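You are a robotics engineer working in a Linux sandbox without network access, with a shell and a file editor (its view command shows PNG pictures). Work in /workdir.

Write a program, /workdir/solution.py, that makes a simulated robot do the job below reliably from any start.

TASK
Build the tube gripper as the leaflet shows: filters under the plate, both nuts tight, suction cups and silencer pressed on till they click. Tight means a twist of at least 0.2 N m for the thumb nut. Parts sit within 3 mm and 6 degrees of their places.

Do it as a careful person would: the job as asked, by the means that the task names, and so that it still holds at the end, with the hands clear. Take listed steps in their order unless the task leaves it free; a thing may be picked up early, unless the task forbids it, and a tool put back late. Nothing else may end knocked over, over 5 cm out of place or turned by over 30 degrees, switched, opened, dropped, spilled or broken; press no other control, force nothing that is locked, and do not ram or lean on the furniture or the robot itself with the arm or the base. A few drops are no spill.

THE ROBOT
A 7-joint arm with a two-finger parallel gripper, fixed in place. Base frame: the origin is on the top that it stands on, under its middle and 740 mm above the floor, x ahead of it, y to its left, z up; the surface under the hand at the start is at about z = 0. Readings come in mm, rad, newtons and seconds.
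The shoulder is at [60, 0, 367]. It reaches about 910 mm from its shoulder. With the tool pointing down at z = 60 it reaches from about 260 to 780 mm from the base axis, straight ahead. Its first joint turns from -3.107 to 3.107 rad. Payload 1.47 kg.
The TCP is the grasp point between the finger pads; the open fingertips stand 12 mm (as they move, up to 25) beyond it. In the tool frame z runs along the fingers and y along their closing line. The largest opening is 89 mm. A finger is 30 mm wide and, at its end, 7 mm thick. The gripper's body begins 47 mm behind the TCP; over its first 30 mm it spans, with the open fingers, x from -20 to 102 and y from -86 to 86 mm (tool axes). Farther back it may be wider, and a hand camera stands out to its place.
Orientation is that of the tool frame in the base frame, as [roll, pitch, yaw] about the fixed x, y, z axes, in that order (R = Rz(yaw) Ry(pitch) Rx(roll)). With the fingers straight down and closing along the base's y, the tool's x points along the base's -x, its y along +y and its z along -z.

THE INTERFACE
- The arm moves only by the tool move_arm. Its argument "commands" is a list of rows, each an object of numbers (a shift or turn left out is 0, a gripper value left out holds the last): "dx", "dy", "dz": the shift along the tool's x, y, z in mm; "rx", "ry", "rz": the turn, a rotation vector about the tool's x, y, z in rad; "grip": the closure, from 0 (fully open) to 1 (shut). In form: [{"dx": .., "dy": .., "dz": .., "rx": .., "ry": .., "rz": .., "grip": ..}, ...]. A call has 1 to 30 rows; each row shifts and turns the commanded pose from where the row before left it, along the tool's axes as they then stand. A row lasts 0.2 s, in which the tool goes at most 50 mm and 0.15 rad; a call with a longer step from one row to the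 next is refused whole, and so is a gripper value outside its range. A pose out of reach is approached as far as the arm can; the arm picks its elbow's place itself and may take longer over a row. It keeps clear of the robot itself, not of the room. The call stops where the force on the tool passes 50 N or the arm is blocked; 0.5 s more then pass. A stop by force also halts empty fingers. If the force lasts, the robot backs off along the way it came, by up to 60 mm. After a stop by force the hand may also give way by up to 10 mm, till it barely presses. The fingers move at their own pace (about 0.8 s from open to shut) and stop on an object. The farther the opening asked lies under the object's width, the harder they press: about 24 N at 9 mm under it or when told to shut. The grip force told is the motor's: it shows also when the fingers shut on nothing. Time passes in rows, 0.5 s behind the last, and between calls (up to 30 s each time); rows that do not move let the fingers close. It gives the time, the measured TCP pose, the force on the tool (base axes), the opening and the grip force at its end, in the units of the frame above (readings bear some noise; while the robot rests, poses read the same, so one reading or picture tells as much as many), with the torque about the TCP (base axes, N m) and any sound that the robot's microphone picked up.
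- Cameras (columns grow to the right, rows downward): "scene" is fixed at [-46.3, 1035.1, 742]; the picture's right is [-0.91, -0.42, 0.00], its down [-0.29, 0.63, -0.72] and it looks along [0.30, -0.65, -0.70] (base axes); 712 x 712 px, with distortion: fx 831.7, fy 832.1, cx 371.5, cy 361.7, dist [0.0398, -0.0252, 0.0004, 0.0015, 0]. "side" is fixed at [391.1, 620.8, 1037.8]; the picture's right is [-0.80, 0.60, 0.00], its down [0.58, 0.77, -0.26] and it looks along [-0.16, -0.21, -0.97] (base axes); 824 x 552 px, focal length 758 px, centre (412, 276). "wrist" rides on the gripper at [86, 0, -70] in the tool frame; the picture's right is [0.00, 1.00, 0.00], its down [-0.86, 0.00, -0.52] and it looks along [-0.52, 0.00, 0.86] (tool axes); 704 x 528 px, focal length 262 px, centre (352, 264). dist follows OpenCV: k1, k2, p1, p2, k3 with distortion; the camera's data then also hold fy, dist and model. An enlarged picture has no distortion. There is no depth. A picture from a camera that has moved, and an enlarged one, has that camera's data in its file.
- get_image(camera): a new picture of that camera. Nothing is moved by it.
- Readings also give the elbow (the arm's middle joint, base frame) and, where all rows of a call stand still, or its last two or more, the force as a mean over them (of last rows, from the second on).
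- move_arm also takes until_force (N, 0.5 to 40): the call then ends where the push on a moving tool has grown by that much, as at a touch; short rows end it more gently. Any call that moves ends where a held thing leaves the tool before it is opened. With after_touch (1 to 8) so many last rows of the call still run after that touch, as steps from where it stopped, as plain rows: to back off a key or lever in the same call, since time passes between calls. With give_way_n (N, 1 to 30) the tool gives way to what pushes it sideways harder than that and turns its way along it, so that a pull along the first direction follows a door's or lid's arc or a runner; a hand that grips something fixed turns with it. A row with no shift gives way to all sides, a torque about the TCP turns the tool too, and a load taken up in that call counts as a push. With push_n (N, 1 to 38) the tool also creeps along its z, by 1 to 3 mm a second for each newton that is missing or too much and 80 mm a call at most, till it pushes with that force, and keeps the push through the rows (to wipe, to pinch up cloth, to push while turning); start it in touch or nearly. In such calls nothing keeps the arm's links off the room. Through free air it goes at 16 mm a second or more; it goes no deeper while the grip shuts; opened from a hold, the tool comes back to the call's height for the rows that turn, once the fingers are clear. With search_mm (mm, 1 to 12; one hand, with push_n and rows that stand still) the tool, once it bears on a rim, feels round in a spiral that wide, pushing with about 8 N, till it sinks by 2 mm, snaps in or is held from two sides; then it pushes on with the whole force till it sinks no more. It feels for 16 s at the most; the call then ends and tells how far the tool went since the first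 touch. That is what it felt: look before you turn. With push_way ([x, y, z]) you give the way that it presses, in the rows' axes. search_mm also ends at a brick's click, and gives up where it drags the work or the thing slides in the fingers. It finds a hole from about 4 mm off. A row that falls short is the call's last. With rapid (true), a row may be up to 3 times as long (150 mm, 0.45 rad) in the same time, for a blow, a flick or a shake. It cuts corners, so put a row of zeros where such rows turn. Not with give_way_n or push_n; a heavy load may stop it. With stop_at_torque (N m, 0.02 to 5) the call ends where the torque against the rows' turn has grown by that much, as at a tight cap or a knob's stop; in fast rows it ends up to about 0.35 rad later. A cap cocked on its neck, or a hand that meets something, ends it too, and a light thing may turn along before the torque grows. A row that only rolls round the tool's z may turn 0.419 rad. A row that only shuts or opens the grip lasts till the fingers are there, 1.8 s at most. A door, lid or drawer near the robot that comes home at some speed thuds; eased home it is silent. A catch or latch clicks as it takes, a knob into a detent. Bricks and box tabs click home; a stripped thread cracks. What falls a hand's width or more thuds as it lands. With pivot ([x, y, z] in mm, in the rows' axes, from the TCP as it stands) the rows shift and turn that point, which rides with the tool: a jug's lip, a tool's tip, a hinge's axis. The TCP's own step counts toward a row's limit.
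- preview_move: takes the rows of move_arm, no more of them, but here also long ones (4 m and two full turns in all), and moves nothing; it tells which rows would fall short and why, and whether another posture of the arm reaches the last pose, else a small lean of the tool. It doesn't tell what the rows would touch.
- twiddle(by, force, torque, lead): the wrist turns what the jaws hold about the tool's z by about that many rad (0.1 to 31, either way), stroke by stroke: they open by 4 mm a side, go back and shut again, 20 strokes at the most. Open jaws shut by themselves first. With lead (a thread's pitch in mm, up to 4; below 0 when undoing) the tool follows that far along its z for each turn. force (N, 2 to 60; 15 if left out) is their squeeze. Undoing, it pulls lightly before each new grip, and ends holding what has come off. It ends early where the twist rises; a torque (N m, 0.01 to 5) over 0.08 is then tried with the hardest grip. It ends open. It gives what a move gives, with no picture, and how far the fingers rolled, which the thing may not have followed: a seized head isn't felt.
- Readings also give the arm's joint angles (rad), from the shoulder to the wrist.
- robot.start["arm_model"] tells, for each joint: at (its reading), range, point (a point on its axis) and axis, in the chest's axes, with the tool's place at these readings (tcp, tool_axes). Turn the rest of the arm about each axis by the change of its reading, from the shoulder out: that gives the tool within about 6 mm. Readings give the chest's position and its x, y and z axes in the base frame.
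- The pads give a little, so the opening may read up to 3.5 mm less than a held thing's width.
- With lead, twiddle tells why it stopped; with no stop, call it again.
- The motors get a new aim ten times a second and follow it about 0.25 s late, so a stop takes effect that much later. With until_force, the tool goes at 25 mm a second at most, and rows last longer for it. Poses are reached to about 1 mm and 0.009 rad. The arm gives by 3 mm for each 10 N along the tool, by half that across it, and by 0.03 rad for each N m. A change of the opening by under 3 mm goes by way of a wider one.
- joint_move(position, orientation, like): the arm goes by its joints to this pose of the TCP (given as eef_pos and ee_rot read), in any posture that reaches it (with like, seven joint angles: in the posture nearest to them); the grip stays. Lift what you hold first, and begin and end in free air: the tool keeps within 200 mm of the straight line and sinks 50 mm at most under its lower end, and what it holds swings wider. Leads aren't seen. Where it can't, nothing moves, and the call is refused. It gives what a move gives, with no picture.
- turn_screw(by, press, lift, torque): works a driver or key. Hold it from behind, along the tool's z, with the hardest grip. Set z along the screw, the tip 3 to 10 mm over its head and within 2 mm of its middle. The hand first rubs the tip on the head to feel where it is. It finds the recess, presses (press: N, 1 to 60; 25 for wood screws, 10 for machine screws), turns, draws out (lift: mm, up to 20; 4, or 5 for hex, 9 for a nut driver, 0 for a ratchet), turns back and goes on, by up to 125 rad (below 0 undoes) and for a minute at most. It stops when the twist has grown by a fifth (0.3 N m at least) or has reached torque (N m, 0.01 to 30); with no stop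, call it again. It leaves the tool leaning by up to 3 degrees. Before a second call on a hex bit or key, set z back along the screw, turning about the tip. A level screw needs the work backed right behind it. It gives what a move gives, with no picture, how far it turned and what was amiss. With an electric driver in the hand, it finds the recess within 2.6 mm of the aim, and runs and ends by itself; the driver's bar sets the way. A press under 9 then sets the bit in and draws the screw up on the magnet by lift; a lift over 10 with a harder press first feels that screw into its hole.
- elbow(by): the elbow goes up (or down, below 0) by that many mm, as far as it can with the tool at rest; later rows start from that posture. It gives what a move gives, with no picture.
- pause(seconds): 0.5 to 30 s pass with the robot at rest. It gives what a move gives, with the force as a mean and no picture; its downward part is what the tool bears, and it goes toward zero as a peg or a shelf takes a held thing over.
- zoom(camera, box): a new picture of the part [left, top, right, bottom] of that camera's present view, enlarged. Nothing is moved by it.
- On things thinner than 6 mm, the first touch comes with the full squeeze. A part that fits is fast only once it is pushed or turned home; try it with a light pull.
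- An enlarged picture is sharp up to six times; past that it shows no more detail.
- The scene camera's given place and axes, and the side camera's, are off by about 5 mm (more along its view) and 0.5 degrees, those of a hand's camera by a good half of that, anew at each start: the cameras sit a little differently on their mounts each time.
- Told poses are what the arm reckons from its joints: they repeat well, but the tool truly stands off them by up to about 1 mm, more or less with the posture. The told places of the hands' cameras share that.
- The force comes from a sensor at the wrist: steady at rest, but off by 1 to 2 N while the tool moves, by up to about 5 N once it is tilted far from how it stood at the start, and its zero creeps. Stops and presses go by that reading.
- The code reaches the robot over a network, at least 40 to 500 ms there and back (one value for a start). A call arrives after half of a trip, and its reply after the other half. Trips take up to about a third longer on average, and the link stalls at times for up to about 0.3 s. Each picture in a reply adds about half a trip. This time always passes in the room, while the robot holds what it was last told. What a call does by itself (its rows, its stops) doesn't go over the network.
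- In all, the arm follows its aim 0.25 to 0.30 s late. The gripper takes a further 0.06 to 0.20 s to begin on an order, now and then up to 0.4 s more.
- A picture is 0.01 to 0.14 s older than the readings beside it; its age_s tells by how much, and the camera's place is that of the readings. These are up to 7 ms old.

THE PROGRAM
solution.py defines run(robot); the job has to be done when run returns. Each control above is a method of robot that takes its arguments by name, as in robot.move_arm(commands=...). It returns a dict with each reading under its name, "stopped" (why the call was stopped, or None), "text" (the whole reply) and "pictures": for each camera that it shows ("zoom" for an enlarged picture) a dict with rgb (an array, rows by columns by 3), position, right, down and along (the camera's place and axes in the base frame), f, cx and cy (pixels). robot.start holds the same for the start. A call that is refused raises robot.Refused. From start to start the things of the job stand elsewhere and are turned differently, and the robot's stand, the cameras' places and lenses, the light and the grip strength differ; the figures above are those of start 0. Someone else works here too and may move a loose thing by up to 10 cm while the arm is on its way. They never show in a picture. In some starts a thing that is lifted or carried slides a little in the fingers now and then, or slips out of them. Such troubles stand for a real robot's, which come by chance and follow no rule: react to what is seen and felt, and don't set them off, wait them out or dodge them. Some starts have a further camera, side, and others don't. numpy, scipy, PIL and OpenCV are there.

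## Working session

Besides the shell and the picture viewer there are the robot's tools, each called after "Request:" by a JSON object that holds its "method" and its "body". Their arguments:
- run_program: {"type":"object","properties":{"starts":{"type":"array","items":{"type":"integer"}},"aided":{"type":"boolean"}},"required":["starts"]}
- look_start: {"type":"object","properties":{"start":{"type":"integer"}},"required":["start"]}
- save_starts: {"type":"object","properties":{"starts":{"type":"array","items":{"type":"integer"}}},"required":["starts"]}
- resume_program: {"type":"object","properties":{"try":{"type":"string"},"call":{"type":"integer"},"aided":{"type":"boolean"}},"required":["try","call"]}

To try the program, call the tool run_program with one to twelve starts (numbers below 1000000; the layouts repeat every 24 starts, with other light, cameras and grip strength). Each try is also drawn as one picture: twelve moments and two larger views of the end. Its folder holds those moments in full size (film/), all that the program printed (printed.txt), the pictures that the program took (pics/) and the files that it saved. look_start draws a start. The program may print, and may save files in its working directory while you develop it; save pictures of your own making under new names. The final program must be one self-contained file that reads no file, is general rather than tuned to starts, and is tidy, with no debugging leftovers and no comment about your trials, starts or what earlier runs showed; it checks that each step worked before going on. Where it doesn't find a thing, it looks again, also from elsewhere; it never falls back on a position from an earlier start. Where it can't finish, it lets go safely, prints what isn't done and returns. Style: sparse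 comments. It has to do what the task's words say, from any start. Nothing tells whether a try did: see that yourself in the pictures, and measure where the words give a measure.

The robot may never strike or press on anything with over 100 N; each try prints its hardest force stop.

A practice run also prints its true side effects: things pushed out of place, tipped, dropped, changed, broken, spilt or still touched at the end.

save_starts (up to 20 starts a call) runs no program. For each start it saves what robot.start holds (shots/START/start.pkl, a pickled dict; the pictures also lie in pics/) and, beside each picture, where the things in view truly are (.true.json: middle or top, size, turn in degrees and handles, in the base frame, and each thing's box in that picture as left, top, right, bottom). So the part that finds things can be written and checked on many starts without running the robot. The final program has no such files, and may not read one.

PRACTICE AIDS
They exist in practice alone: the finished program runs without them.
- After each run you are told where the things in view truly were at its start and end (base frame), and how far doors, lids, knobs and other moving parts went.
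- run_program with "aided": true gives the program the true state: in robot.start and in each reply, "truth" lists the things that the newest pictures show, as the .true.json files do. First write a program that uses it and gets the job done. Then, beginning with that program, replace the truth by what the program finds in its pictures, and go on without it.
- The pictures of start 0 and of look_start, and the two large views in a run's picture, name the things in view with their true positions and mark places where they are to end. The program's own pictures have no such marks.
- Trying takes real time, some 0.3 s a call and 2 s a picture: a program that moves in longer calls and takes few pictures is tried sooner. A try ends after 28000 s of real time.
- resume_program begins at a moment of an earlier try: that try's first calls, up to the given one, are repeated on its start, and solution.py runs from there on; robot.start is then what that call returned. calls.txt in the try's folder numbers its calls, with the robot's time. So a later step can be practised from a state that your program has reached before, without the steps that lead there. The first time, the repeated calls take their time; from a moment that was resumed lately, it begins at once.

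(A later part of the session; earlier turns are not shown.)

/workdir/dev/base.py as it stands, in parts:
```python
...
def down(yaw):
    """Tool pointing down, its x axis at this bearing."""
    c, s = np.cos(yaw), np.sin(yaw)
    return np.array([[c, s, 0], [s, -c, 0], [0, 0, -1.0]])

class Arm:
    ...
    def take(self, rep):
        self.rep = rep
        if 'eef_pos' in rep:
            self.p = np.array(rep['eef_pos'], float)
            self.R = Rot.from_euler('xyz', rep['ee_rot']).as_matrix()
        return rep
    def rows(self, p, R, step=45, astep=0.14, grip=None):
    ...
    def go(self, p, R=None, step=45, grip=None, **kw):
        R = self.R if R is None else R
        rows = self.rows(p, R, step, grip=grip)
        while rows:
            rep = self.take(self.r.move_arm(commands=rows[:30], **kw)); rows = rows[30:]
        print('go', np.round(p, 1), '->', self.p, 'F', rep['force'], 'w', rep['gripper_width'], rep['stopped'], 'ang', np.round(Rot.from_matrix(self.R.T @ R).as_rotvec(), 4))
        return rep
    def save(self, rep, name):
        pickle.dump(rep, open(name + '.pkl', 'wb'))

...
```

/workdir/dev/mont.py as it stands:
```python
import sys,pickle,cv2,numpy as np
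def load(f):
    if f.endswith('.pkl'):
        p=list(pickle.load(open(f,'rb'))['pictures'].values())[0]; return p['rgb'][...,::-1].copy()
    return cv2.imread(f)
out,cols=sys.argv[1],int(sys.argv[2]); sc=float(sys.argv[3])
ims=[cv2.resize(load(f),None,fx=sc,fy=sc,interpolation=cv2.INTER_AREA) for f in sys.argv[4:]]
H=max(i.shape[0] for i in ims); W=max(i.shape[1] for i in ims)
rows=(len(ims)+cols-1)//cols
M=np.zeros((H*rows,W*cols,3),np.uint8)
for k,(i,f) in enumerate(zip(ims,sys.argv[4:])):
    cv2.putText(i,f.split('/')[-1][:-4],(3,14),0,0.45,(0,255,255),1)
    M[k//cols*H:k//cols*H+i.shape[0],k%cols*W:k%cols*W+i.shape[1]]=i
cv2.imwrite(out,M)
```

View /workdir/tmp/s0.png

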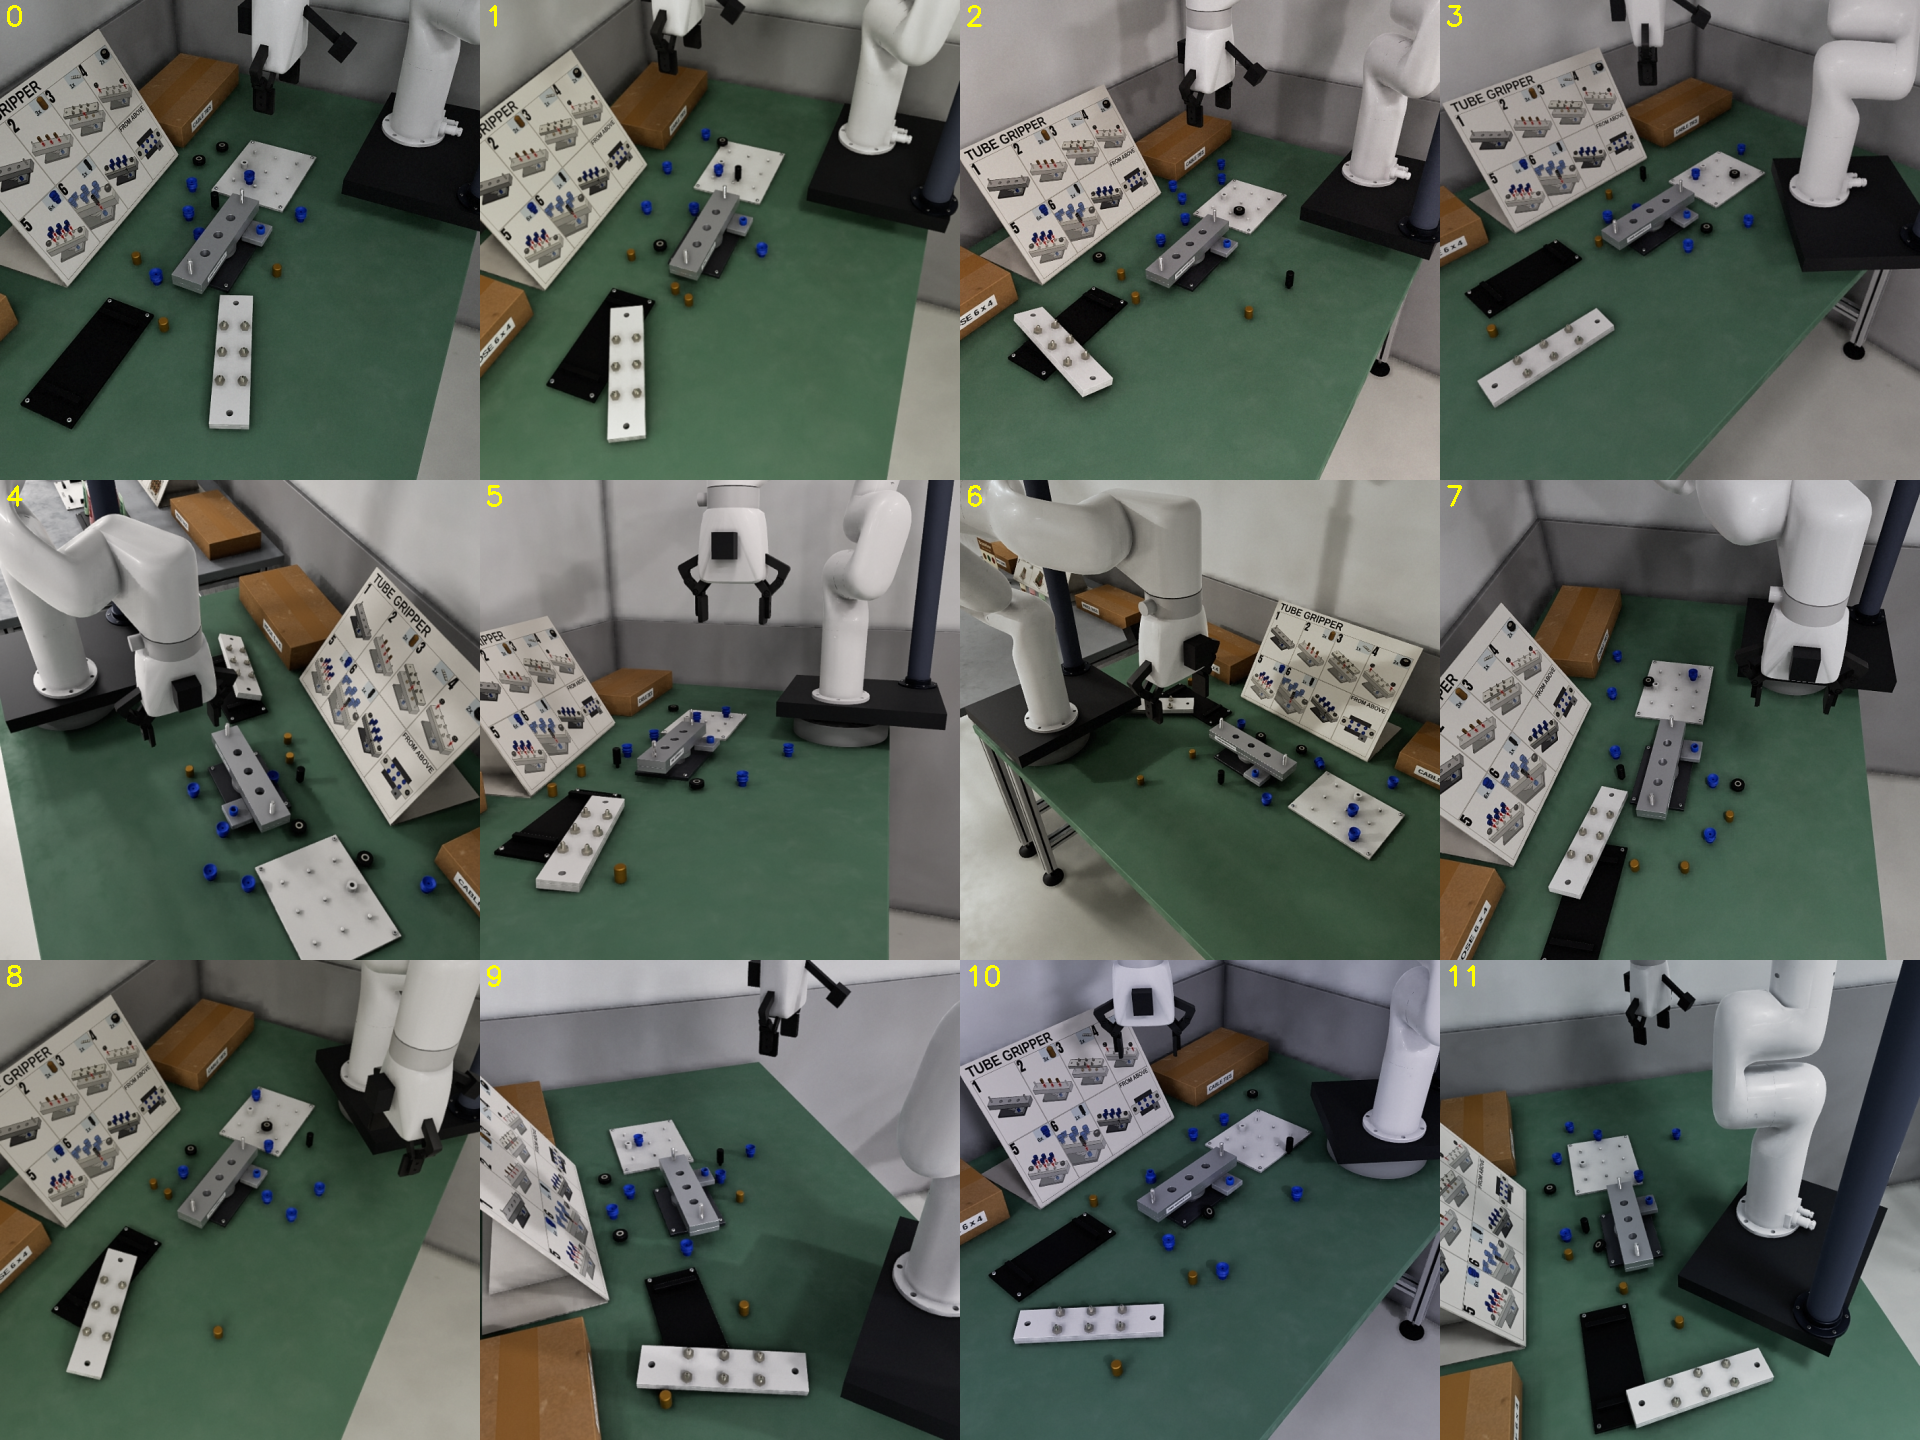

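View /workdir/tmp/s1.png

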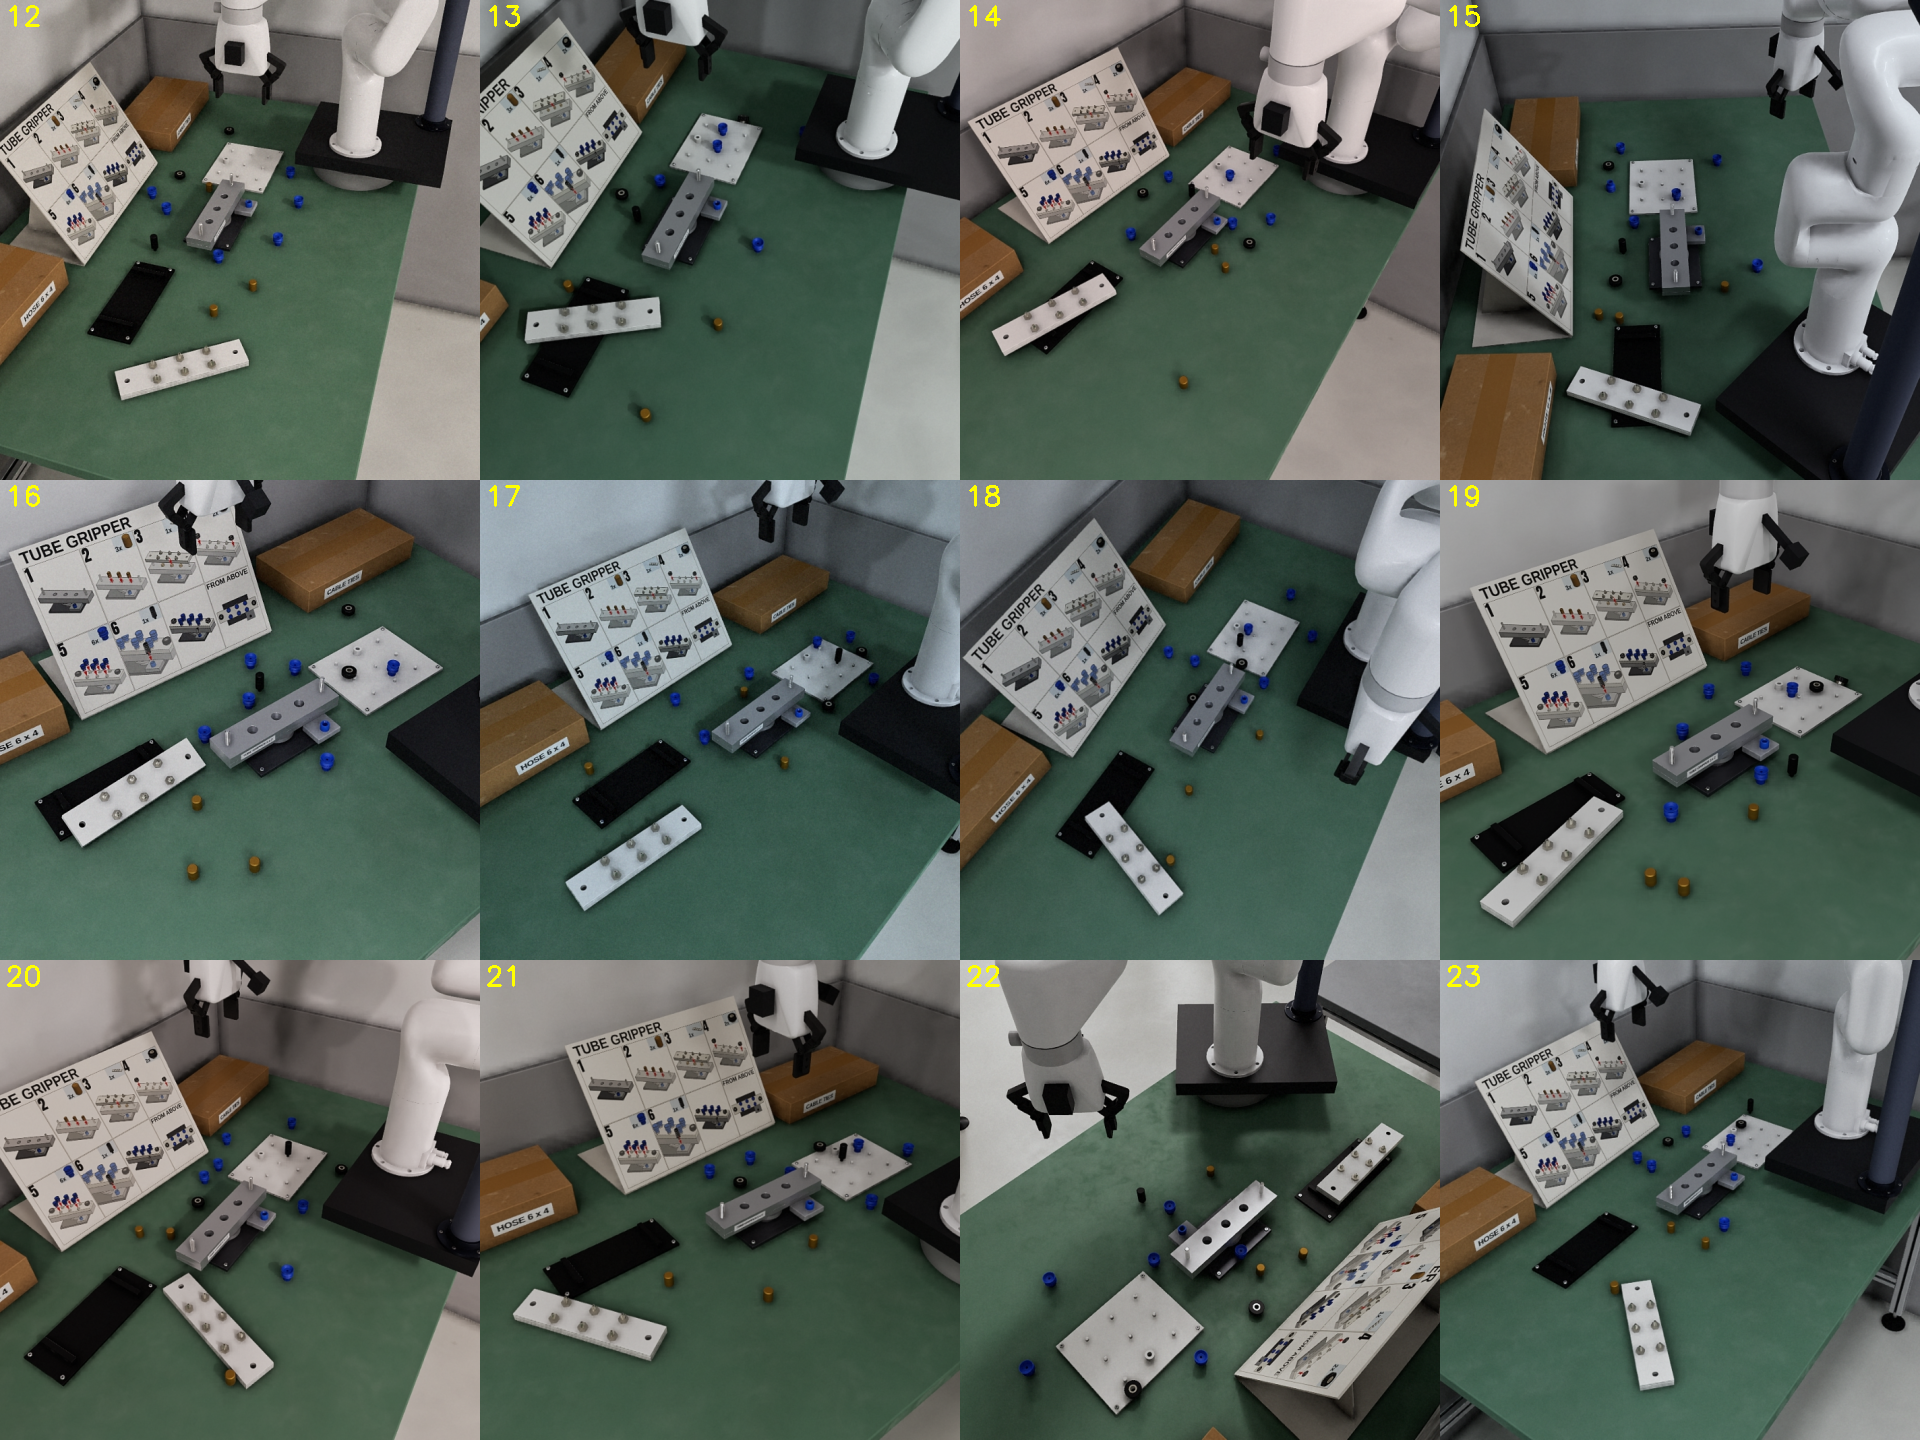

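```bash
cd /workdir; cat dev/base.py > solution.py; cat >> solution.py <<'E'

def run(robot):
    a = Arm(robot)
    # tool horizontal, camera looking back at the mast
    for i, (p, z) in enumerate([([200, 450, 480], [-0.8, -0.6, 0.0]), ([200, 450, 520], [-0.4, -0.85, 0.35]), ([0, 480, 560], [0.2, -0.9, 0.35])]):
        z = np.array(z) / np.linalg.norm(z)
        x = np.array([0, 0, -1.0]); x -= z * (x @ z); x /= np.linalg.norm(x)
        R = np.column_stack([x, np.cross(z, x), z])
        try:
            r = a.take(robot.joint_move(position=p, orientation=list(Rot.from_matrix(R).as_euler('xyz'))))
            print(r['text'])
            a.save(robot.get_image(camera='wrist'), f'up{i}')
        except robot.Refused as e:
            print('refused', e)
    print(robot.preview_move(commands=[dict(dx=100, dy=100)])['text'])
    print(robot.preview_move(commands=[dict(dz=-600)]))
E
```

```text
(no output)
```

Request:
{"method": "run_program", "body": {"starts": [0]}}

```text
start 0: the program ran to its end; ended at 1 s after 5 calls; force stops 0; side effects: none; picture: runs/006_start0/film.png
truly, at the start (base frame, mm): bronze filter middle [434.0, 477.0, 11.0], turned 5.0 degrees; bronze filter middle [191.0, 399.0, 11.0], turned 109.0 degrees; bronze filter middle [312.0, 585.0, 11.0], turned 30.0 degrees; cup plate middle [185.0, 590.0, 14.0], turned -67.0 degrees; thumb nut middle [473.0, 164.0, 8.0], turned -17.0 degrees; thumb nut middle [450.0, 98.0, 8.0], turned 109.0 degrees; suction cup middle [406.0, 333.0, 13.0], turned -175.0 degrees; suction cup middle [352.0, 387.0, 21.0], turned -61.0 degrees; suction cup middle [443.0, 251.0, 13.0], turned -7.0 degrees; suction cup middle [342.0, 186.0, 19.0], turned 83.0 degrees; suction cup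 middle [375.0, 503.0, 13.0], turned 122.0 degrees; suction cup middle [205.0, 245.0, 13.0], turned -19.0 degrees; silencer middle [371.0, 286.0, 21.0], turned 35.0 degrees; leaflet middle [615.0, 374.0, 133.0], turned -87.0 degrees
truly, at the end (base frame, mm): bronze filter middle [434.0, 477.0, 11.0], turned 5.0 degrees; bronze filter middle [191.0, 399.0, 11.0], turned 109.0 degrees; bronze filter middle [312.0, 585.0, 11.0], turned 30.0 degrees; cup plate middle [185.0, 590.0, 14.0], turned -67.0 degrees; thumb nut middle [473.0, 164.0, 8.0], turned -17.0 degrees; thumb nut middle [450.0, 98.0, 8.0], turned 109.0 degrees; suction cup middle [406.0, 333.0, 13.0], turned -175.0 degrees; suction cup middle [352.0, 387.0, 21.0], turned -61.0 degrees; suction cup middle [443.0, 251.0, 13.0], turned -7.0 degrees; suction cup middle [342.0, 186.0, 19.0], turned 83.0 degrees; suction cup middle [375.0, 503.0, 13.0], turned 122.0 degrees; suction cup middle [205.0, 245.0, 13.0], turned -19.0 degrees; silencer middle [371.0, 286.0, 21.0], turned 35.0 degrees; leaflet middle [615.0, 374.0, 133.0], turned -87.0 degrees
<frozen runpy>:88: UserWarning: Gimbal lock detected. Setting third angle to zero since it is not possible to uniquely determine all angles.
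refused it found no way there; nothing moved
refused it found no way there; nothing moved
refused it found no way there; nothing moved
every row is in reach
{'stopped': None, 'text': 'would fall short: row 1 (row 1: the arm is stretched; short by 220.0 mm and 0.0 rad; no clear posture reaches the last pose from here)', 'would fall short': 'row 1 (row 1: the arm is stretched; short by 220.0 mm and 0.0 rad; no clear posture reaches the last pose from here)', 'pictures': {}}
```

```bash
cd /workdir; cat dev/base.py > solution.py; cat >> solution.py <<'E'

def run(robot):
    a = Arm(robot)
    a.go([100, 560, 380], down(1.3))
    for i, t in enumerate([0.5, 1.0, 1.3]):
        R = down(1.3) @ Rot.from_rotvec([0, -t, 0]).as_matrix()
        p = np.array([100, 560, 380.]) + [0, -120 * t, 60 * t]
        pv = robot.preview_move(commands=a.rows(p, R)); print(pv['text'])
        r = a.go(p, R); print(r['joint angles'], r['elbow'])
        a.save(robot.get_image(camera='wrist'), f'up{i}')
    a.go([100, 560, 380], down(1.3))
    a.go([0, 560, 380], down(2.6))
    for i, t in enumerate([0.7, 1.3]):
        R = down(2.6) @ Rot.from_rotvec([0, -t, 0]).as_matrix()
        p = np.array([0, 560, 380.]) + [100 * t, -80 * t, 80 * t]
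        r = a.go(p, R); print(r['joint angles'], r['elbow'])
        a.save(robot.get_image(camera='wrist'), f'upb{i}')
E
```

```text
(no output)
```

Request:
{"method": "run_program", "body": {"starts": [0]}}

```text
start 0: the program ran to its end; ended at 16 s after 16 calls; force stops 0; side effects: none; picture: runs/007_start0/film.png
truly, at the start (base frame, mm): bronze filter middle [434.0, 477.0, 11.0], turned 5.0 degrees; bronze filter middle [191.0, 399.0, 11.0], turned 109.0 degrees; bronze filter middle [312.0, 585.0, 11.0], turned 30.0 degrees; cup plate middle [185.0, 590.0, 14.0], turned -67.0 degrees; thumb nut middle [473.0, 164.0, 8.0], turned -17.0 degrees; thumb nut middle [450.0, 98.0, 8.0], turned 109.0 degrees; suction cup middle [406.0, 333.0, 13.0], turned -175.0 degrees; suction cup middle [352.0, 387.0, 21.0], turned -61.0 degrees; suction cup middle [443.0, 251.0, 13.0], turned -7.0 degrees; suction cup middle [342.0, 186.0, 19.0], turned 83.0 degrees; suction cup middle [375.0, 503.0, 13.0], turned 122.0 degrees; suction cup middle [205.0, 245.0, 13.0], turned -19.0 degrees; silencer middle [371.0, 286.0, 21.0], turned 35.0 degrees; leaflet middle [615.0, 374.0, 133.0], turned -87.0 degrees
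truly, at the end (base frame, mm): bronze filter middle [434.0, 477.0, 11.0], turned 5.0 degrees; bronze filter middle [191.0, 399.0, 11.0], turned 109.0 degrees; bronze filter middle [312.0, 585.0, 11.0], turned 30.0 degrees; cup plate middle [185.0, 590.0, 14.0], turned -67.0 degrees; thumb nut middle [473.0, 164.0, 8.0], turned -17.0 degrees; thumb nut middle [450.0, 98.0, 8.0], turned 109.0 degrees; suction cup middle [406.0, 333.0, 13.0], turned -175.0 degrees; suction cup middle [352.0, 387.0, 21.0], turned -61.0 degrees; suction cup middle [443.0, 251.0, 13.0], turned -7.0 degrees; suction cup middle [342.0, 186.0, 19.0], turned 83.0 degrees; suction cup middle [375.0, 503.0, 13.0], turned 122.0 degrees; suction cup middle [205.0, 245.0, 13.0], turned -19.0 degrees; silencer middle [371.0, 286.0, 21.0], turned 35.0 degrees
go [100 560 380] -> [100.3 559.9 380.1] F [0.1, -0.2, 0.1] w 88.8 None ang [-0.0004  0.009  -0.001 ]
every row is in reach
go [100. 500. 410.] -> [100.3 499.8 409.3] F [0.6, -0.1, 0.0] w 88.8 None ang [ 0.0011 -0.01   -0.0009]
[1.211, 0.623, 0.431, 0.965, -0.108, 2.07, 0.298] [113.0, 204.1, 577.0]
would fall short: row 3, 4 (row 3: the arm is stretched; short by 15.0 mm and 0.122 rad; no clear posture reaches the last pose from here; it does with the tool turned by [0.401, 0.087, -0.314] rad about the base axes)
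go [100. 440. 440.] -> [100.  468.4 424.7] F [1.2, 0.0, -0.5] w 88.8 None ang [ 0.0028 -0.248  -0.0011]
[1.333, 0.915, 0.337, 0.456, -0.058, 2.525, 0.312] [105.1, 259.2, 507.2]
would fall short: row 1, 2, 3 (row 1: the arm is stretched; short by 15.0 mm and 0.122 rad; no clear posture reaches the last pose from here; it does with the tool turned by [0.035, 0.14, -0.506] rad about the base axes)
go [100. 404. 458.] -> [100.1 465.6 425. ] F [1.0, 0.3, -0.6] w 88.8 None ang [ 6.0e-04 -5.3e-01 -2.0e-04]
[1.346, 0.944, 0.319, 0.401, -0.044, 2.564, 0.309] [103.0, 263.9, 498.0]
go [100 560 380] -> [100.  559.6 381.4] F [0.1, -0.2, 0.2] w 88.8 None ang [ 0.0036  0.004  -0.002 ]
go [  0 560 380] -> [-5.000e-01  5.595e+02  3.794e+02] F [0.2, 0.0, 0.1] w 88.8 None ang [ 0.0036 -0.002   0.002 ]
go [ 70. 504. 436.] -> [ 69.3 504.1 436.4] F [0.6, -0.1, -0.6] w 88.8 None ang [-0.0021 -0.009   0.0054]
[1.546, 0.522, 0.408, 1.122, -0.67, 2.056, -0.801] [44.0, 188.1, 597.1]
go [130. 456. 484.] -> [129.8 455.7 484.2] F [0.9, 0.4, -1.2] w 88.8 None ang [-0.0061  0.003  -0.0021]
[1.672, 0.539, 0.29, 1.274, -1.084, 2.342, -0.946] [25.2, 190.8, 593.3]
```

```bash
cd /workdir/runs/007_start0; python3 ../../dev/mont.py ../../tmp/m.png 2 1 up1.pkl up2.pkl upb0.pkl upb1.pkl
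```

```text
(no output)
```

View /workdir/tmp/m.png

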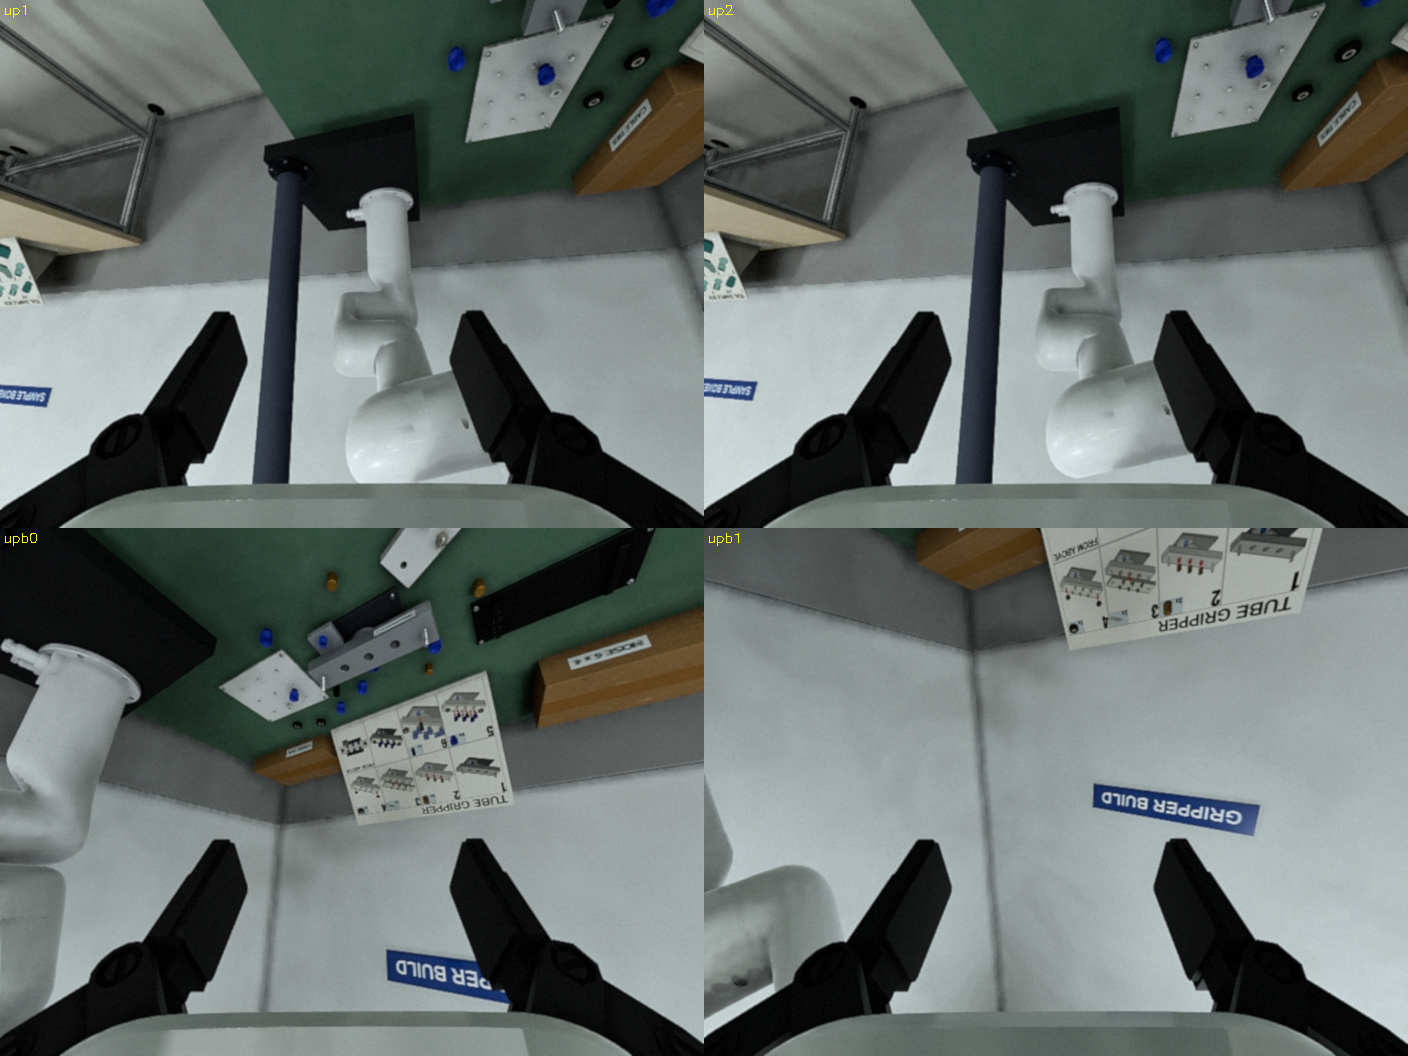

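```bash
cd /workdir; cat dev/base.py > solution.py; cat >> solution.py <<'E'

def run(robot):
    print(robot.start['text']); print(robot.start.keys())
    a = Arm(robot)
    a.save(robot.get_image(camera='side'), 'side')
    a.save(robot.get_image(camera='scene'), 'scene')
    rows = a.rows([410, 80, 200], a.R)
    print(robot.preview_move(commands=rows)['text'])
    r = a.go([410, 80, 200]); print(r['text'])
    a.save(robot.get_image(camera='side'), 'side2')
    r = a.take(robot.elbow(by=100)); print(r['text'])
    r = a.go([410, 80, 200]); print(r['text'])
E
```

```text
(no output)
```

Request:
{"method": "resume_program", "body": {"try": "runs/005_start0", "call": 29}}

```text
start 0: the program ran to its end; ended at 41 s after 7 calls; force stops 0; side effects: none; picture: runs/008_start0/film.png
truly, at the start (base frame, mm): bronze filter middle [434.0, 477.0, 11.0], turned 5.0 degrees; bronze filter middle [191.0, 399.0, 11.0], turned 109.0 degrees; bronze filter middle [312.0, 585.0, 11.0], turned 30.0 degrees; cup plate middle [185.0, 590.0, 14.0], turned -67.0 degrees; thumb nut middle [473.0, 164.0, 8.0], turned -17.0 degrees; thumb nut middle [450.0, 98.0, 8.0], turned 109.0 degrees; suction cup middle [406.0, 333.0, 13.0], turned -175.0 degrees; suction cup middle [352.0, 387.0, 21.0], turned -61.0 degrees; suction cup middle [443.0, 251.0, 13.0], turned -7.0 degrees; suction cup middle [342.0, 186.0, 19.0], turned 83.0 degrees; suction cup middle [375.0, 503.0, 13.0], turned 122.0 degrees; suction cup middle [205.0, 245.0, 13.0], turned -19.0 degrees; silencer middle [371.0, 286.0, 21.0], turned 35.0 degrees; leaflet middle [615.0, 374.0, 133.0], turned -87.0 degrees
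truly, at the end (base frame, mm): bronze filter middle [434.0, 477.0, 11.0], turned 5.0 degrees; bronze filter middle [191.0, 399.0, 11.0], turned 109.0 degrees; bronze filter middle [312.0, 585.0, 11.0], turned 30.0 degrees; cup plate middle [185.0, 590.0, 14.0], turned -67.0 degrees; thumb nut middle [473.0, 164.0, 8.0], turned -17.0 degrees; thumb nut middle [450.0, 98.0, 8.0], turned 109.0 degrees; suction cup middle [406.0, 333.0, 13.0], turned -175.0 degrees; suction cup middle [352.0, 387.0, 21.0], turned -61.0 degrees; suction cup middle [443.0, 251.0, 13.0], turned -7.0 degrees; suction cup middle [342.0, 186.0, 19.0], turned 83.0 degrees; suction cup middle [375.0, 503.0, 13.0], turned 122.0 degrees; suction cup middle [205.0, 245.0, 13.0], turned -19.0 degrees; silencer middle [371.0, 286.0, 21.0], turned 35.0 degrees; taped parcel middle [625.0, -30.0, 28.0], turned -88.0 degrees; leaflet middle [615.0, 374.0, 133.0], turned -87.0 degrees
time_s: 34.4
eef_pos: [98.9, 245.5, 148.2]
ee_rot: [-3.14, 0.004, -3.14]
force: [0.2, -0.2, 0.0]
ft_torque: [0.03, 0.02, -0.01]
gripper_width: 88.8
grasp_force: 0.0
joint angles: [0.749, -0.494, 0.855, 2.985, 0.67, 0.609, -2.18]
elbow: [-47.0, -44.9, 641.0]
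joints allow a turn about the tool's z of: [0.175, -2.094]
chest position: [0.1, -0.0, 367.0]
chest axes: [[1.0, 0.0, 0.0], [0.0, 1.0, 0.0], [0.0, 0.0, 1.0]]
dict_keys(['stopped', 'text', 'time_s', 'eef_pos', 'ee_rot', 'force', 'ft_torque', 'gripper_width', 'grasp_force', 'joint angles', 'elbow', "joints allow a turn about the tool's z of", 'chest position', 'chest axes', 'pictures', 'arm_model'])
every row is in reach
go [410  80 200] -> [410.3  79.5 199.4] F [0.0, 0.0, -0.1] w 88.8 None ang [ 0.0012 -0.002  -0.002 ]
time_s: 37.9
eef_pos: [410.3, 79.5, 199.4]
ee_rot: [3.142, 0.002, -3.142]
force: [0.0, 0.0, -0.1]
ft_torque: [0.0, -0.02, -0.01]
gripper_width: 88.8
grasp_force: 0.2
joint angles: [0.016, -0.154, 0.213, 2.615, 0.051, 0.675, -2.955]
elbow: [65.9, 11.0, 663.9]
joints allow a turn about the tool's z of: [6.283, 0.0]
chest position: [0.1, -0.0, 367.0]
chest axes: [[1.0, 0.0, 0.0], [0.0, 1.0, 0.0], [0.0, 0.0, 1.0]]
time_s: 39.0
eef_pos: [410.3, 79.5, 199.3]
ee_rot: [3.142, 0.002, -3.142]
force: [0.1, -0.2, -0.1]
ft_torque: [0.02, 0.0, 0.0]
gripper_width: 88.8
grasp_force: 0.1
joint angles: [0.016, -0.154, 0.213, 2.615, 0.051, 0.675, -2.957]
elbow: [65.9, 11.0, 663.9]
out of reach, approached as far as the arm can: row 1
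chest position: [0.1, -0.0, 367.0]
chest axes: [[1.0, 0.0, 0.0], [0.0, 1.0, 0.0], [0.0, 0.0, 1.0]]
go [410  80 200] -> [410.2  79.4 199.3] F [0.0, -0.2, -0.2] w 88.8 None ang [0. 0. 0.]
time_s: 40.5
eef_pos: [410.2, 79.4, 199.3]
ee_rot: [3.142, 0.002, -3.142]
force: [0.0, -0.2, -0.2]
ft_torque: [0.03, -0.02, -0.01]
gripper_width: 88.8
grasp_force: 0.0
joint angles: [0.016, -0.154, 0.213, 2.616, 0.051, 0.675, -2.957]
elbow: [65.9, 11.0, 663.9]
joints allow a turn about the tool's z of: [6.283, 0.0]
chest position: [0.1, -0.0, 367.0]
chest axes: [[1.0, 0.0, 0.0], [0.0, 1.0, 0.0], [0.0, 0.0, 1.0]]
```

```bash
cd /workdir; cat > dev/tools.py <<'E'
import pickle, numpy as np, cv2
def L(f, cam=None):
    r = pickle.load(open(f, 'rb'))
    return r['pictures'][cam] if cam else list(r['pictures'].values())[0]
def ray(p, u, v):
    d = p['along'] + (u - p['cx']) / p['f'] * p['right'] + (v - p['cy']) / p['f'] * p['down']
    return d / np.linalg.norm(d)
def tri(obs):
    A = np.zeros((3, 3)); b = np.zeros(3)
    for p, u, v in obs:
        d = ray(p, u, v); M = np.eye(3) - np.outer(d, d); A += M; b += M @ p['position']
    return np.linalg.solve(A, b)
def onz(p, u, v, z):
    d = ray(p, u, v); return p['position'] + d * (z - p['position'][2]) / d[2]
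E
python3 - <<'E'
import sys; sys.path.insert(0,'dev')
from tools import *
np.set_printoptions(precision=1,suppress=True)
b=[L(f'runs/005_start0/body{i}.pkl') for i in range(3)]
def o(i,x,y): return (b[i],(x-633.6*i)/.9,y/.9)
F={'mid':[o(0,313,226),o(1,944,227),o(2,1581,228)],
 'hA':[o(0,210,227),o(1,945,320),o(2,1684,227)],
 'hB':[o(0,416,226),o(1,944,114),o(2,1478,228)],
 'studAtop':[o(0,84,245),o(1,945,428),o(2,1809,245)],
 'studBtop':[o(0,541,245),o(2,1352,249)],
 'port':[o(0,180,96),o(1,845,327),o(2,1690,319)],
 'c1':[o(0,60,167),o(1,899,421),o(2,1812,280)],
 'c2':[o(0,86,281),o(1,993,421),o(2,1833,167)],
 'c3':[o(0,567,166),o(2,1356,284)],
 'blk1':[o(0,128,60),o(1,829,355),o(2,1725,332)],
 'blk2':[o(0,239,60),o(1,822,277),o(2,1642,332)],
 'screw':[o(0,444,111),o(1,849,66),o(2,1471,286)],
 'base':[o(0,459,95),o(1,834,49),o(2,1461,294)],
 'cup':[o(0,291,297),o(1,1032,238),o(2,1607,116)]}
for k,v in F.items():
    X=tri(v); print(k,X,[onz(*x,X[2])[:2] for x in v])
p=L('runs/005_start0/board.pkl')
print('board',[onz(p,(x-633.6)/.9,(y-950)/.9,6)[:2] for x,y in [(677,1012),(1172,1010),(1119,1364),(747,1365)]])
print('pins',[onz(p,(x-633.6)/.9,(y-950)/.9,12)[:2] for x,y in [(793,1095),(925,1095),(1057,1094),(808,1217),(928,1216),(1048,1215),(820,1318),(930,1323),(1041,1318)]])
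p=L('runs/005_start0/rest.pkl')
print('rest',[onz(p,(x-1267.2)/.9,(y-950)/.9,6)[:2] for x,y in [(1337,1139),(1828,1138),(1791,1304),(1367,1305)]])
print('bars',[onz(p,(x-1267.2)/.9,(y-950)/.9,18)[:2] for x,y in [(1400,1168),(1421,1168),(1417,1302),(1747,1166),(1767,1166),(1745,1302)]])
p=L('runs/005_start0/plate0.pkl')
print('plate',[onz(p,(x-1267.2)/.9,(y-475)/.9,12)[:2] for x,y in [(1295,640),(1867,643),(1833,769),(1329,767),(1351,707),(1809,710)]])
print('nip',[onz(p,(x-1267.2)/.9,(y-475)/.9,28)[:2] for x,y in [(1454,676),(1581,677),(1708,677),(1465,757),(1581,757),(1697,757)]])
p=L('runs/007_start0/up1.pkl')
print('platform',[onz(p,x,y,100)[:2] for x,y in [(264,161),(414,129),(419,220),(329,231),(290,168),(386,197)]])
E
```

```text
mid [303.5 399.4  44.3] [array([304.3, 397.1]), array([302.1, 399.9]), array([304.1, 401.4])]
hA [303.7 347.   44.6] [array([304.7, 344.6]), array([302.4, 347.5]), array([304.3, 348.9])]
hB [303.8 451.8  44.4] [array([304.3, 449.6]), array([302.3, 451.8]), array([304.5, 453.9])]
studAtop [303.6 294.   74.2] [array([304.4, 291.7]), array([302.5, 294.3]), array([304.3, 296.1])]
studBtop [304.5 504.2  75.5] [array([304.2, 502. ]), array([304.3, 506.3])]
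port [244.9 336.4  32.1] [array([246. , 334.5]), array([243. , 336.7]), array([246. , 337.8])]
c1 [274.5 276.7  45. ] [array([275.5, 275.7]), array([273.2, 277.1]), array([275.2, 277.3])]
c2 [332.8 277.8  45.9] [array([333.4, 275.1]), array([332.3, 278. ]), array([333.2, 280.4])]
c3 [275.3 520.6  45.8] [array([275.1, 518.9]), array([275.1, 522.4])]
blk1 [230.3 311.2  21.4] [array([231.4, 309.3]), array([228.3, 311.4]), array([231.6, 312.8])]
blk2 [231.  363.2  20.3] [array([231.4, 362. ]), array([230.2, 363.4]), array([231.5, 364.2])]
screw [254.5 469.4   1. ] [array([255.3, 466.8]), array([253.3, 469.9]), array([254.9, 471.4])]
base [247.3 477.1  -2.7] [array([247.9, 474.6]), array([245.8, 477.3]), array([247.9, 479.3])]
cup [352.8 386.   20. ] [array([354.1, 383.3]), array([351.2, 386.8]), array([353.4, 387.9])]
board [array([240.8,  38.5]), array([241.6, 239. ]), array([402.1, 238.8]), array([401.3,  38.2])]
pins [array([270.8,  82.7]), array([271.2, 138.4]), array([271.3, 194. ]), array([321.5,  82.6]), array([321.4, 138.3]), array([321.4, 193.9]), array([371.9,  82.2]), array([375. , 137.9]), array([372.6, 194.1])]
rest [array([337. , 568.2]), array([336.9, 786.4]), array([425.2, 786.8]), array([425.5, 568. ])]
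bars [array([346. , 597.6]), array([346.1, 606.7]), array([415.8, 597.2]), array([345.4, 748.7]), array([345.4, 757.4]), array([416. , 758.7])]
plate [array([165.4, 711.8]), array([258.1, 493.4]), array([206.6, 470.8]), array([113.2, 690.1]), array([146.2, 685.5]), array([225.4, 498.4])]
nip [array([182.4, 644.9]), array([202. , 598.3]), array([222. , 551.9]), array([151. , 631.2]), array([170.9, 585. ]), array([190.8, 538.9])]
platform [array([-139.6,  216.1]), array([133.5, 220.6]), array([ 131.2, -123.9]), array([-139.1, -129.7]), array([-103.1,  184.2]), array([60.4, 25.4])]
```

```bash
cd /workdir; cat > dev/vis.py <<'E'
import numpy as np, cv2
from scipy.optimize import least_squares
from scipy.spatial.transform import Rotation

def turn(v):
    return cv2.Rodrigues(np.asarray(v, float))[0]

class Picture:
    def __init__(self, data, mount=None):
        self.rgb = data['rgb']
        self.told = np.array(data['position'], float), np.column_stack([data['right'], data['down'], data['along']])
        self.f = np.array([data['f'], data.get('fy', data['f'])])
        self.mid = np.array([data['cx'], data['cy']]) - 0.5
        self.size = np.array(self.rgb.shape[1::-1])
        self.smooth = cv2.GaussianBlur(np.sqrt(self.rgb.astype(np.float32) + 4) * 16, (0, 0), 1.0)
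        self.mount(np.zeros(6) if mount is None else mount)
    def mount(self, m):
        self.pos = self.told[0] + self.told[1] @ m[:3]
        self.axes = self.told[1] @ turn(m[3:])
    def project(self, P):
        c = (P - self.pos) @ self.axes
        return c[..., :2] / np.maximum(c[..., 2:], 1) * self.f + self.mid
    def sample(self, img, uv):
        uv = uv.astype(np.float32)
        return cv2.remap(img, uv[..., 0], uv[..., 1], cv2.INTER_LINEAR, borderMode=cv2.BORDER_REPLICATE)

def circle(c, r, n=32):
    a = np.arange(n) * 2 * np.pi / n
    u = np.column_stack([np.cos(a), np.sin(a), 0 * a])
    return np.array(c) + r * u, np.column_stack([-u[:, 1], u[:, 0], 0 * a])
def line(a, b, n):
    a, b = np.array(a, float), np.array(b, float)
    t = (np.arange(n)[:, None] + .5) / n
    return a + t * (b - a), np.tile((b - a) / np.linalg.norm(b - a), (n, 1))
def rect(x0, x1, y0, y1, z, n, m):
    return [line([x0, y0, z], [x1, y0, z], n), line([x0, y1, z], [x1, y1, z], n), line([x0, y0, z], [x0, y1, z], m), line([x1, y0, z], [x1, y1, z], m)]
def join(items):
    return np.vstack([i[0] for i in items]), np.vstack([i[1] for i in items])

def snap(pic, P, T, reach):
    uv = pic.project(P); t = pic.project(P + 0.1 * T) - uv
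    t /= np.linalg.norm(t, axis=1, keepdims=True) + 1e-9
    n = t[:, ::-1] * [1, -1]
    s = np.arange(-np.ceil(reach) - 2, np.ceil(reach) + 2.1, 0.5)
    prof = sum(pic.sample(pic.smooth, uv[:, None] + s[None, :, None] * n[:, None] + k * t[:, None]) for k in (-1.5, 0, 1.5)) / 3
    g = np.linalg.norm(prof[:, 2:] - prof[:, :-2], axis=2); s = s[1:-1]
    peak = (g[:, 1:-1] >= g[:, 2:]) & (g[:, 1:-1] > g[:, :-2])
    sc = np.minimum(g[:, 1:-1], 12 + .2 * g[:, 1:-1]) * peak * np.exp(-.5 * (s[1:-1] / reach) ** 2 * 2)
    i = sc.argmax(1) + 1; k = np.arange(len(i))
    a, b, c = g[k, i - 1], g[k, i], g[k, i + 1]
    off = s[i] + 0.25 * (a - c) / np.minimum(a - 2 * b + c, -1e-6)
    ok = (sc.max(1) > 0) & (b > 3) & (uv > 3).all(1) & (uv < pic.size - 4).all(1)
    return uv + np.clip(off, -reach-2, reach+2)[:, None] * n, n, ok
E
cat > dev/ba_body.py <<'E'
import sys; sys.path.insert(0,'dev')
from tools import L
from vis import *
np.set_printoptions(precision=3,suppress=True,linewidth=160)
names=[f'body{i}' for i in range(4)]+[f'bodyz{i}' for i in range(4)]
pics=[Picture(L(f'runs/005_start0/{n}.pkl')) for n in names]+[Picture(L('runs/003_start0/b.pkl'))]
# x along body (towards +y base), y = -x base.. port side is +y
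D=dict(x=303.7,y=399.4,z=54.,yaw=np.pi/2,L=117,W=28,pitch=50,rh=8.7,sx=100,sz=28,sr=3,px=-60,py=56,pz=-12,pr=8,pi=5,bx0=-85,bx1=-35,by=70,bz=-23,BL=75,BW=54,Bz=-46)
K=list(D)
def model(d):
    it=rect(-d['L'],d['L'],-d['W'],d['W'],0,40,12)+[circle([k*d['pitch'],0,0],d['rh']) for k in (-1,0,1)]
    it+=[circle([k*d['sx'],0,d['sz']],d['sr'],12) for k in (-1,1)]
    it+=[circle([d['px'],d['py'],d['pz']],d['pr'],16),circle([d['px'],d['py'],d['pz']],d['pi'],16)]
    it+=[line([d['bx0'],d['by'],d['bz']],[d['bx1'],d['by'],d['bz']],10),line([d['bx0'],40,d['bz']],[d['bx0'],d['by'],d['bz']],8),line([d['bx1'],40,d['bz']],[d['bx1'],d['by'],d['bz']],8)]
    it+=[line([-30,d['BW'],d['Bz']],[d['BL'],d['BW'],d['Bz']],10),line([-70,-d['BW'],d['Bz']],[d['BL'],-d['BW'],d['Bz']],10),line([d['BL'],40,d['Bz']],[d['BL'],d['BW'],d['Bz']],4)]
    P,T=join(it); R=turn([0,0,d['yaw']])
    return P@R.T+[d['x'],d['y'],d['z']],T@R.T
# initial mount from hand-picked points
from tools import *
b=pics[:3]
def o(i,x,y): return (i,(x-633.6*i)/.9,y/.9)
F=[[o(0,313,226),o(1,944,227),o(2,1581,228)],[o(0,210,227),o(1,945,320),o(2,1684,227)],[o(0,416,226),o(1,944,114),o(2,1478,228)],
[o(0,84,245),o(1,945,428),o(2,1809,245)],[o(0,541,245),o(2,1352,249)],[o(0,180,96),o(1,845,327),o(2,1690,319)],[o(0,60,167),o(1,899,421),o(2,1812,280)],[o(0,86,281),o(1,993,421),o(2,1833,167)],[o(0,567,166),o(2,1356,284)],
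[o(0,128,60),o(1,829,355),o(2,1725,332)],[o(0,239,60),o(1,822,277),o(2,1642,332)],[o(0,444,111),o(1,849,66),o(2,1471,286)],[o(0,459,95),o(1,834,49),o(2,1461,294)],[o(0,291,297),o(1,1032,238),o(2,1607,116)]]
X0=np.array([tri([(L(f'runs/005_start0/body{i}.pkl'),u,v) for i,u,v in f]) for f in F])
def r0(x):
    for p in pics: p.mount(x[:6])
    X=x[6:].reshape(-1,3)
    return np.concatenate([pics[i].project(X[k])-[u,v] for k,f in enumerate(F) for i,u,v in f]+[x[:3]/3,x[3:6]/.005,[(X[-1,2]-33)*3,(X[1,1]-X[2,1]+100)]])
s=least_squares(r0,np.r_[np.zeros(6),X0.ravel()]); print(s.x[:6],np.std(s.fun)); print(s.x[6:].reshape(-1,3))
np.save('tmp/m0.npy',s.x[:6])
E
python3 dev/ba_body.py
```

```text
[ 1.876  3.352  1.802  0.002 -0.    -0.001] 0.755237093243658
[[304.22  399.451  56.238]
 [304.561 349.329  56.628]
 [304.385 449.435  56.343]
 [304.526 298.806  84.939]
 [304.266 499.483  86.105]
 [248.447 339.112  44.456]
 [276.956 282.184  56.896]
 [332.24  283.562  58.184]
 [276.33  515.137  57.971]
 [234.522 314.977  34.05 ]
 [234.934 364.79   32.859]
 [257.317 466.305  14.398]
 [250.318 473.634  11.001]
 [351.365 386.679  33.001]]
```

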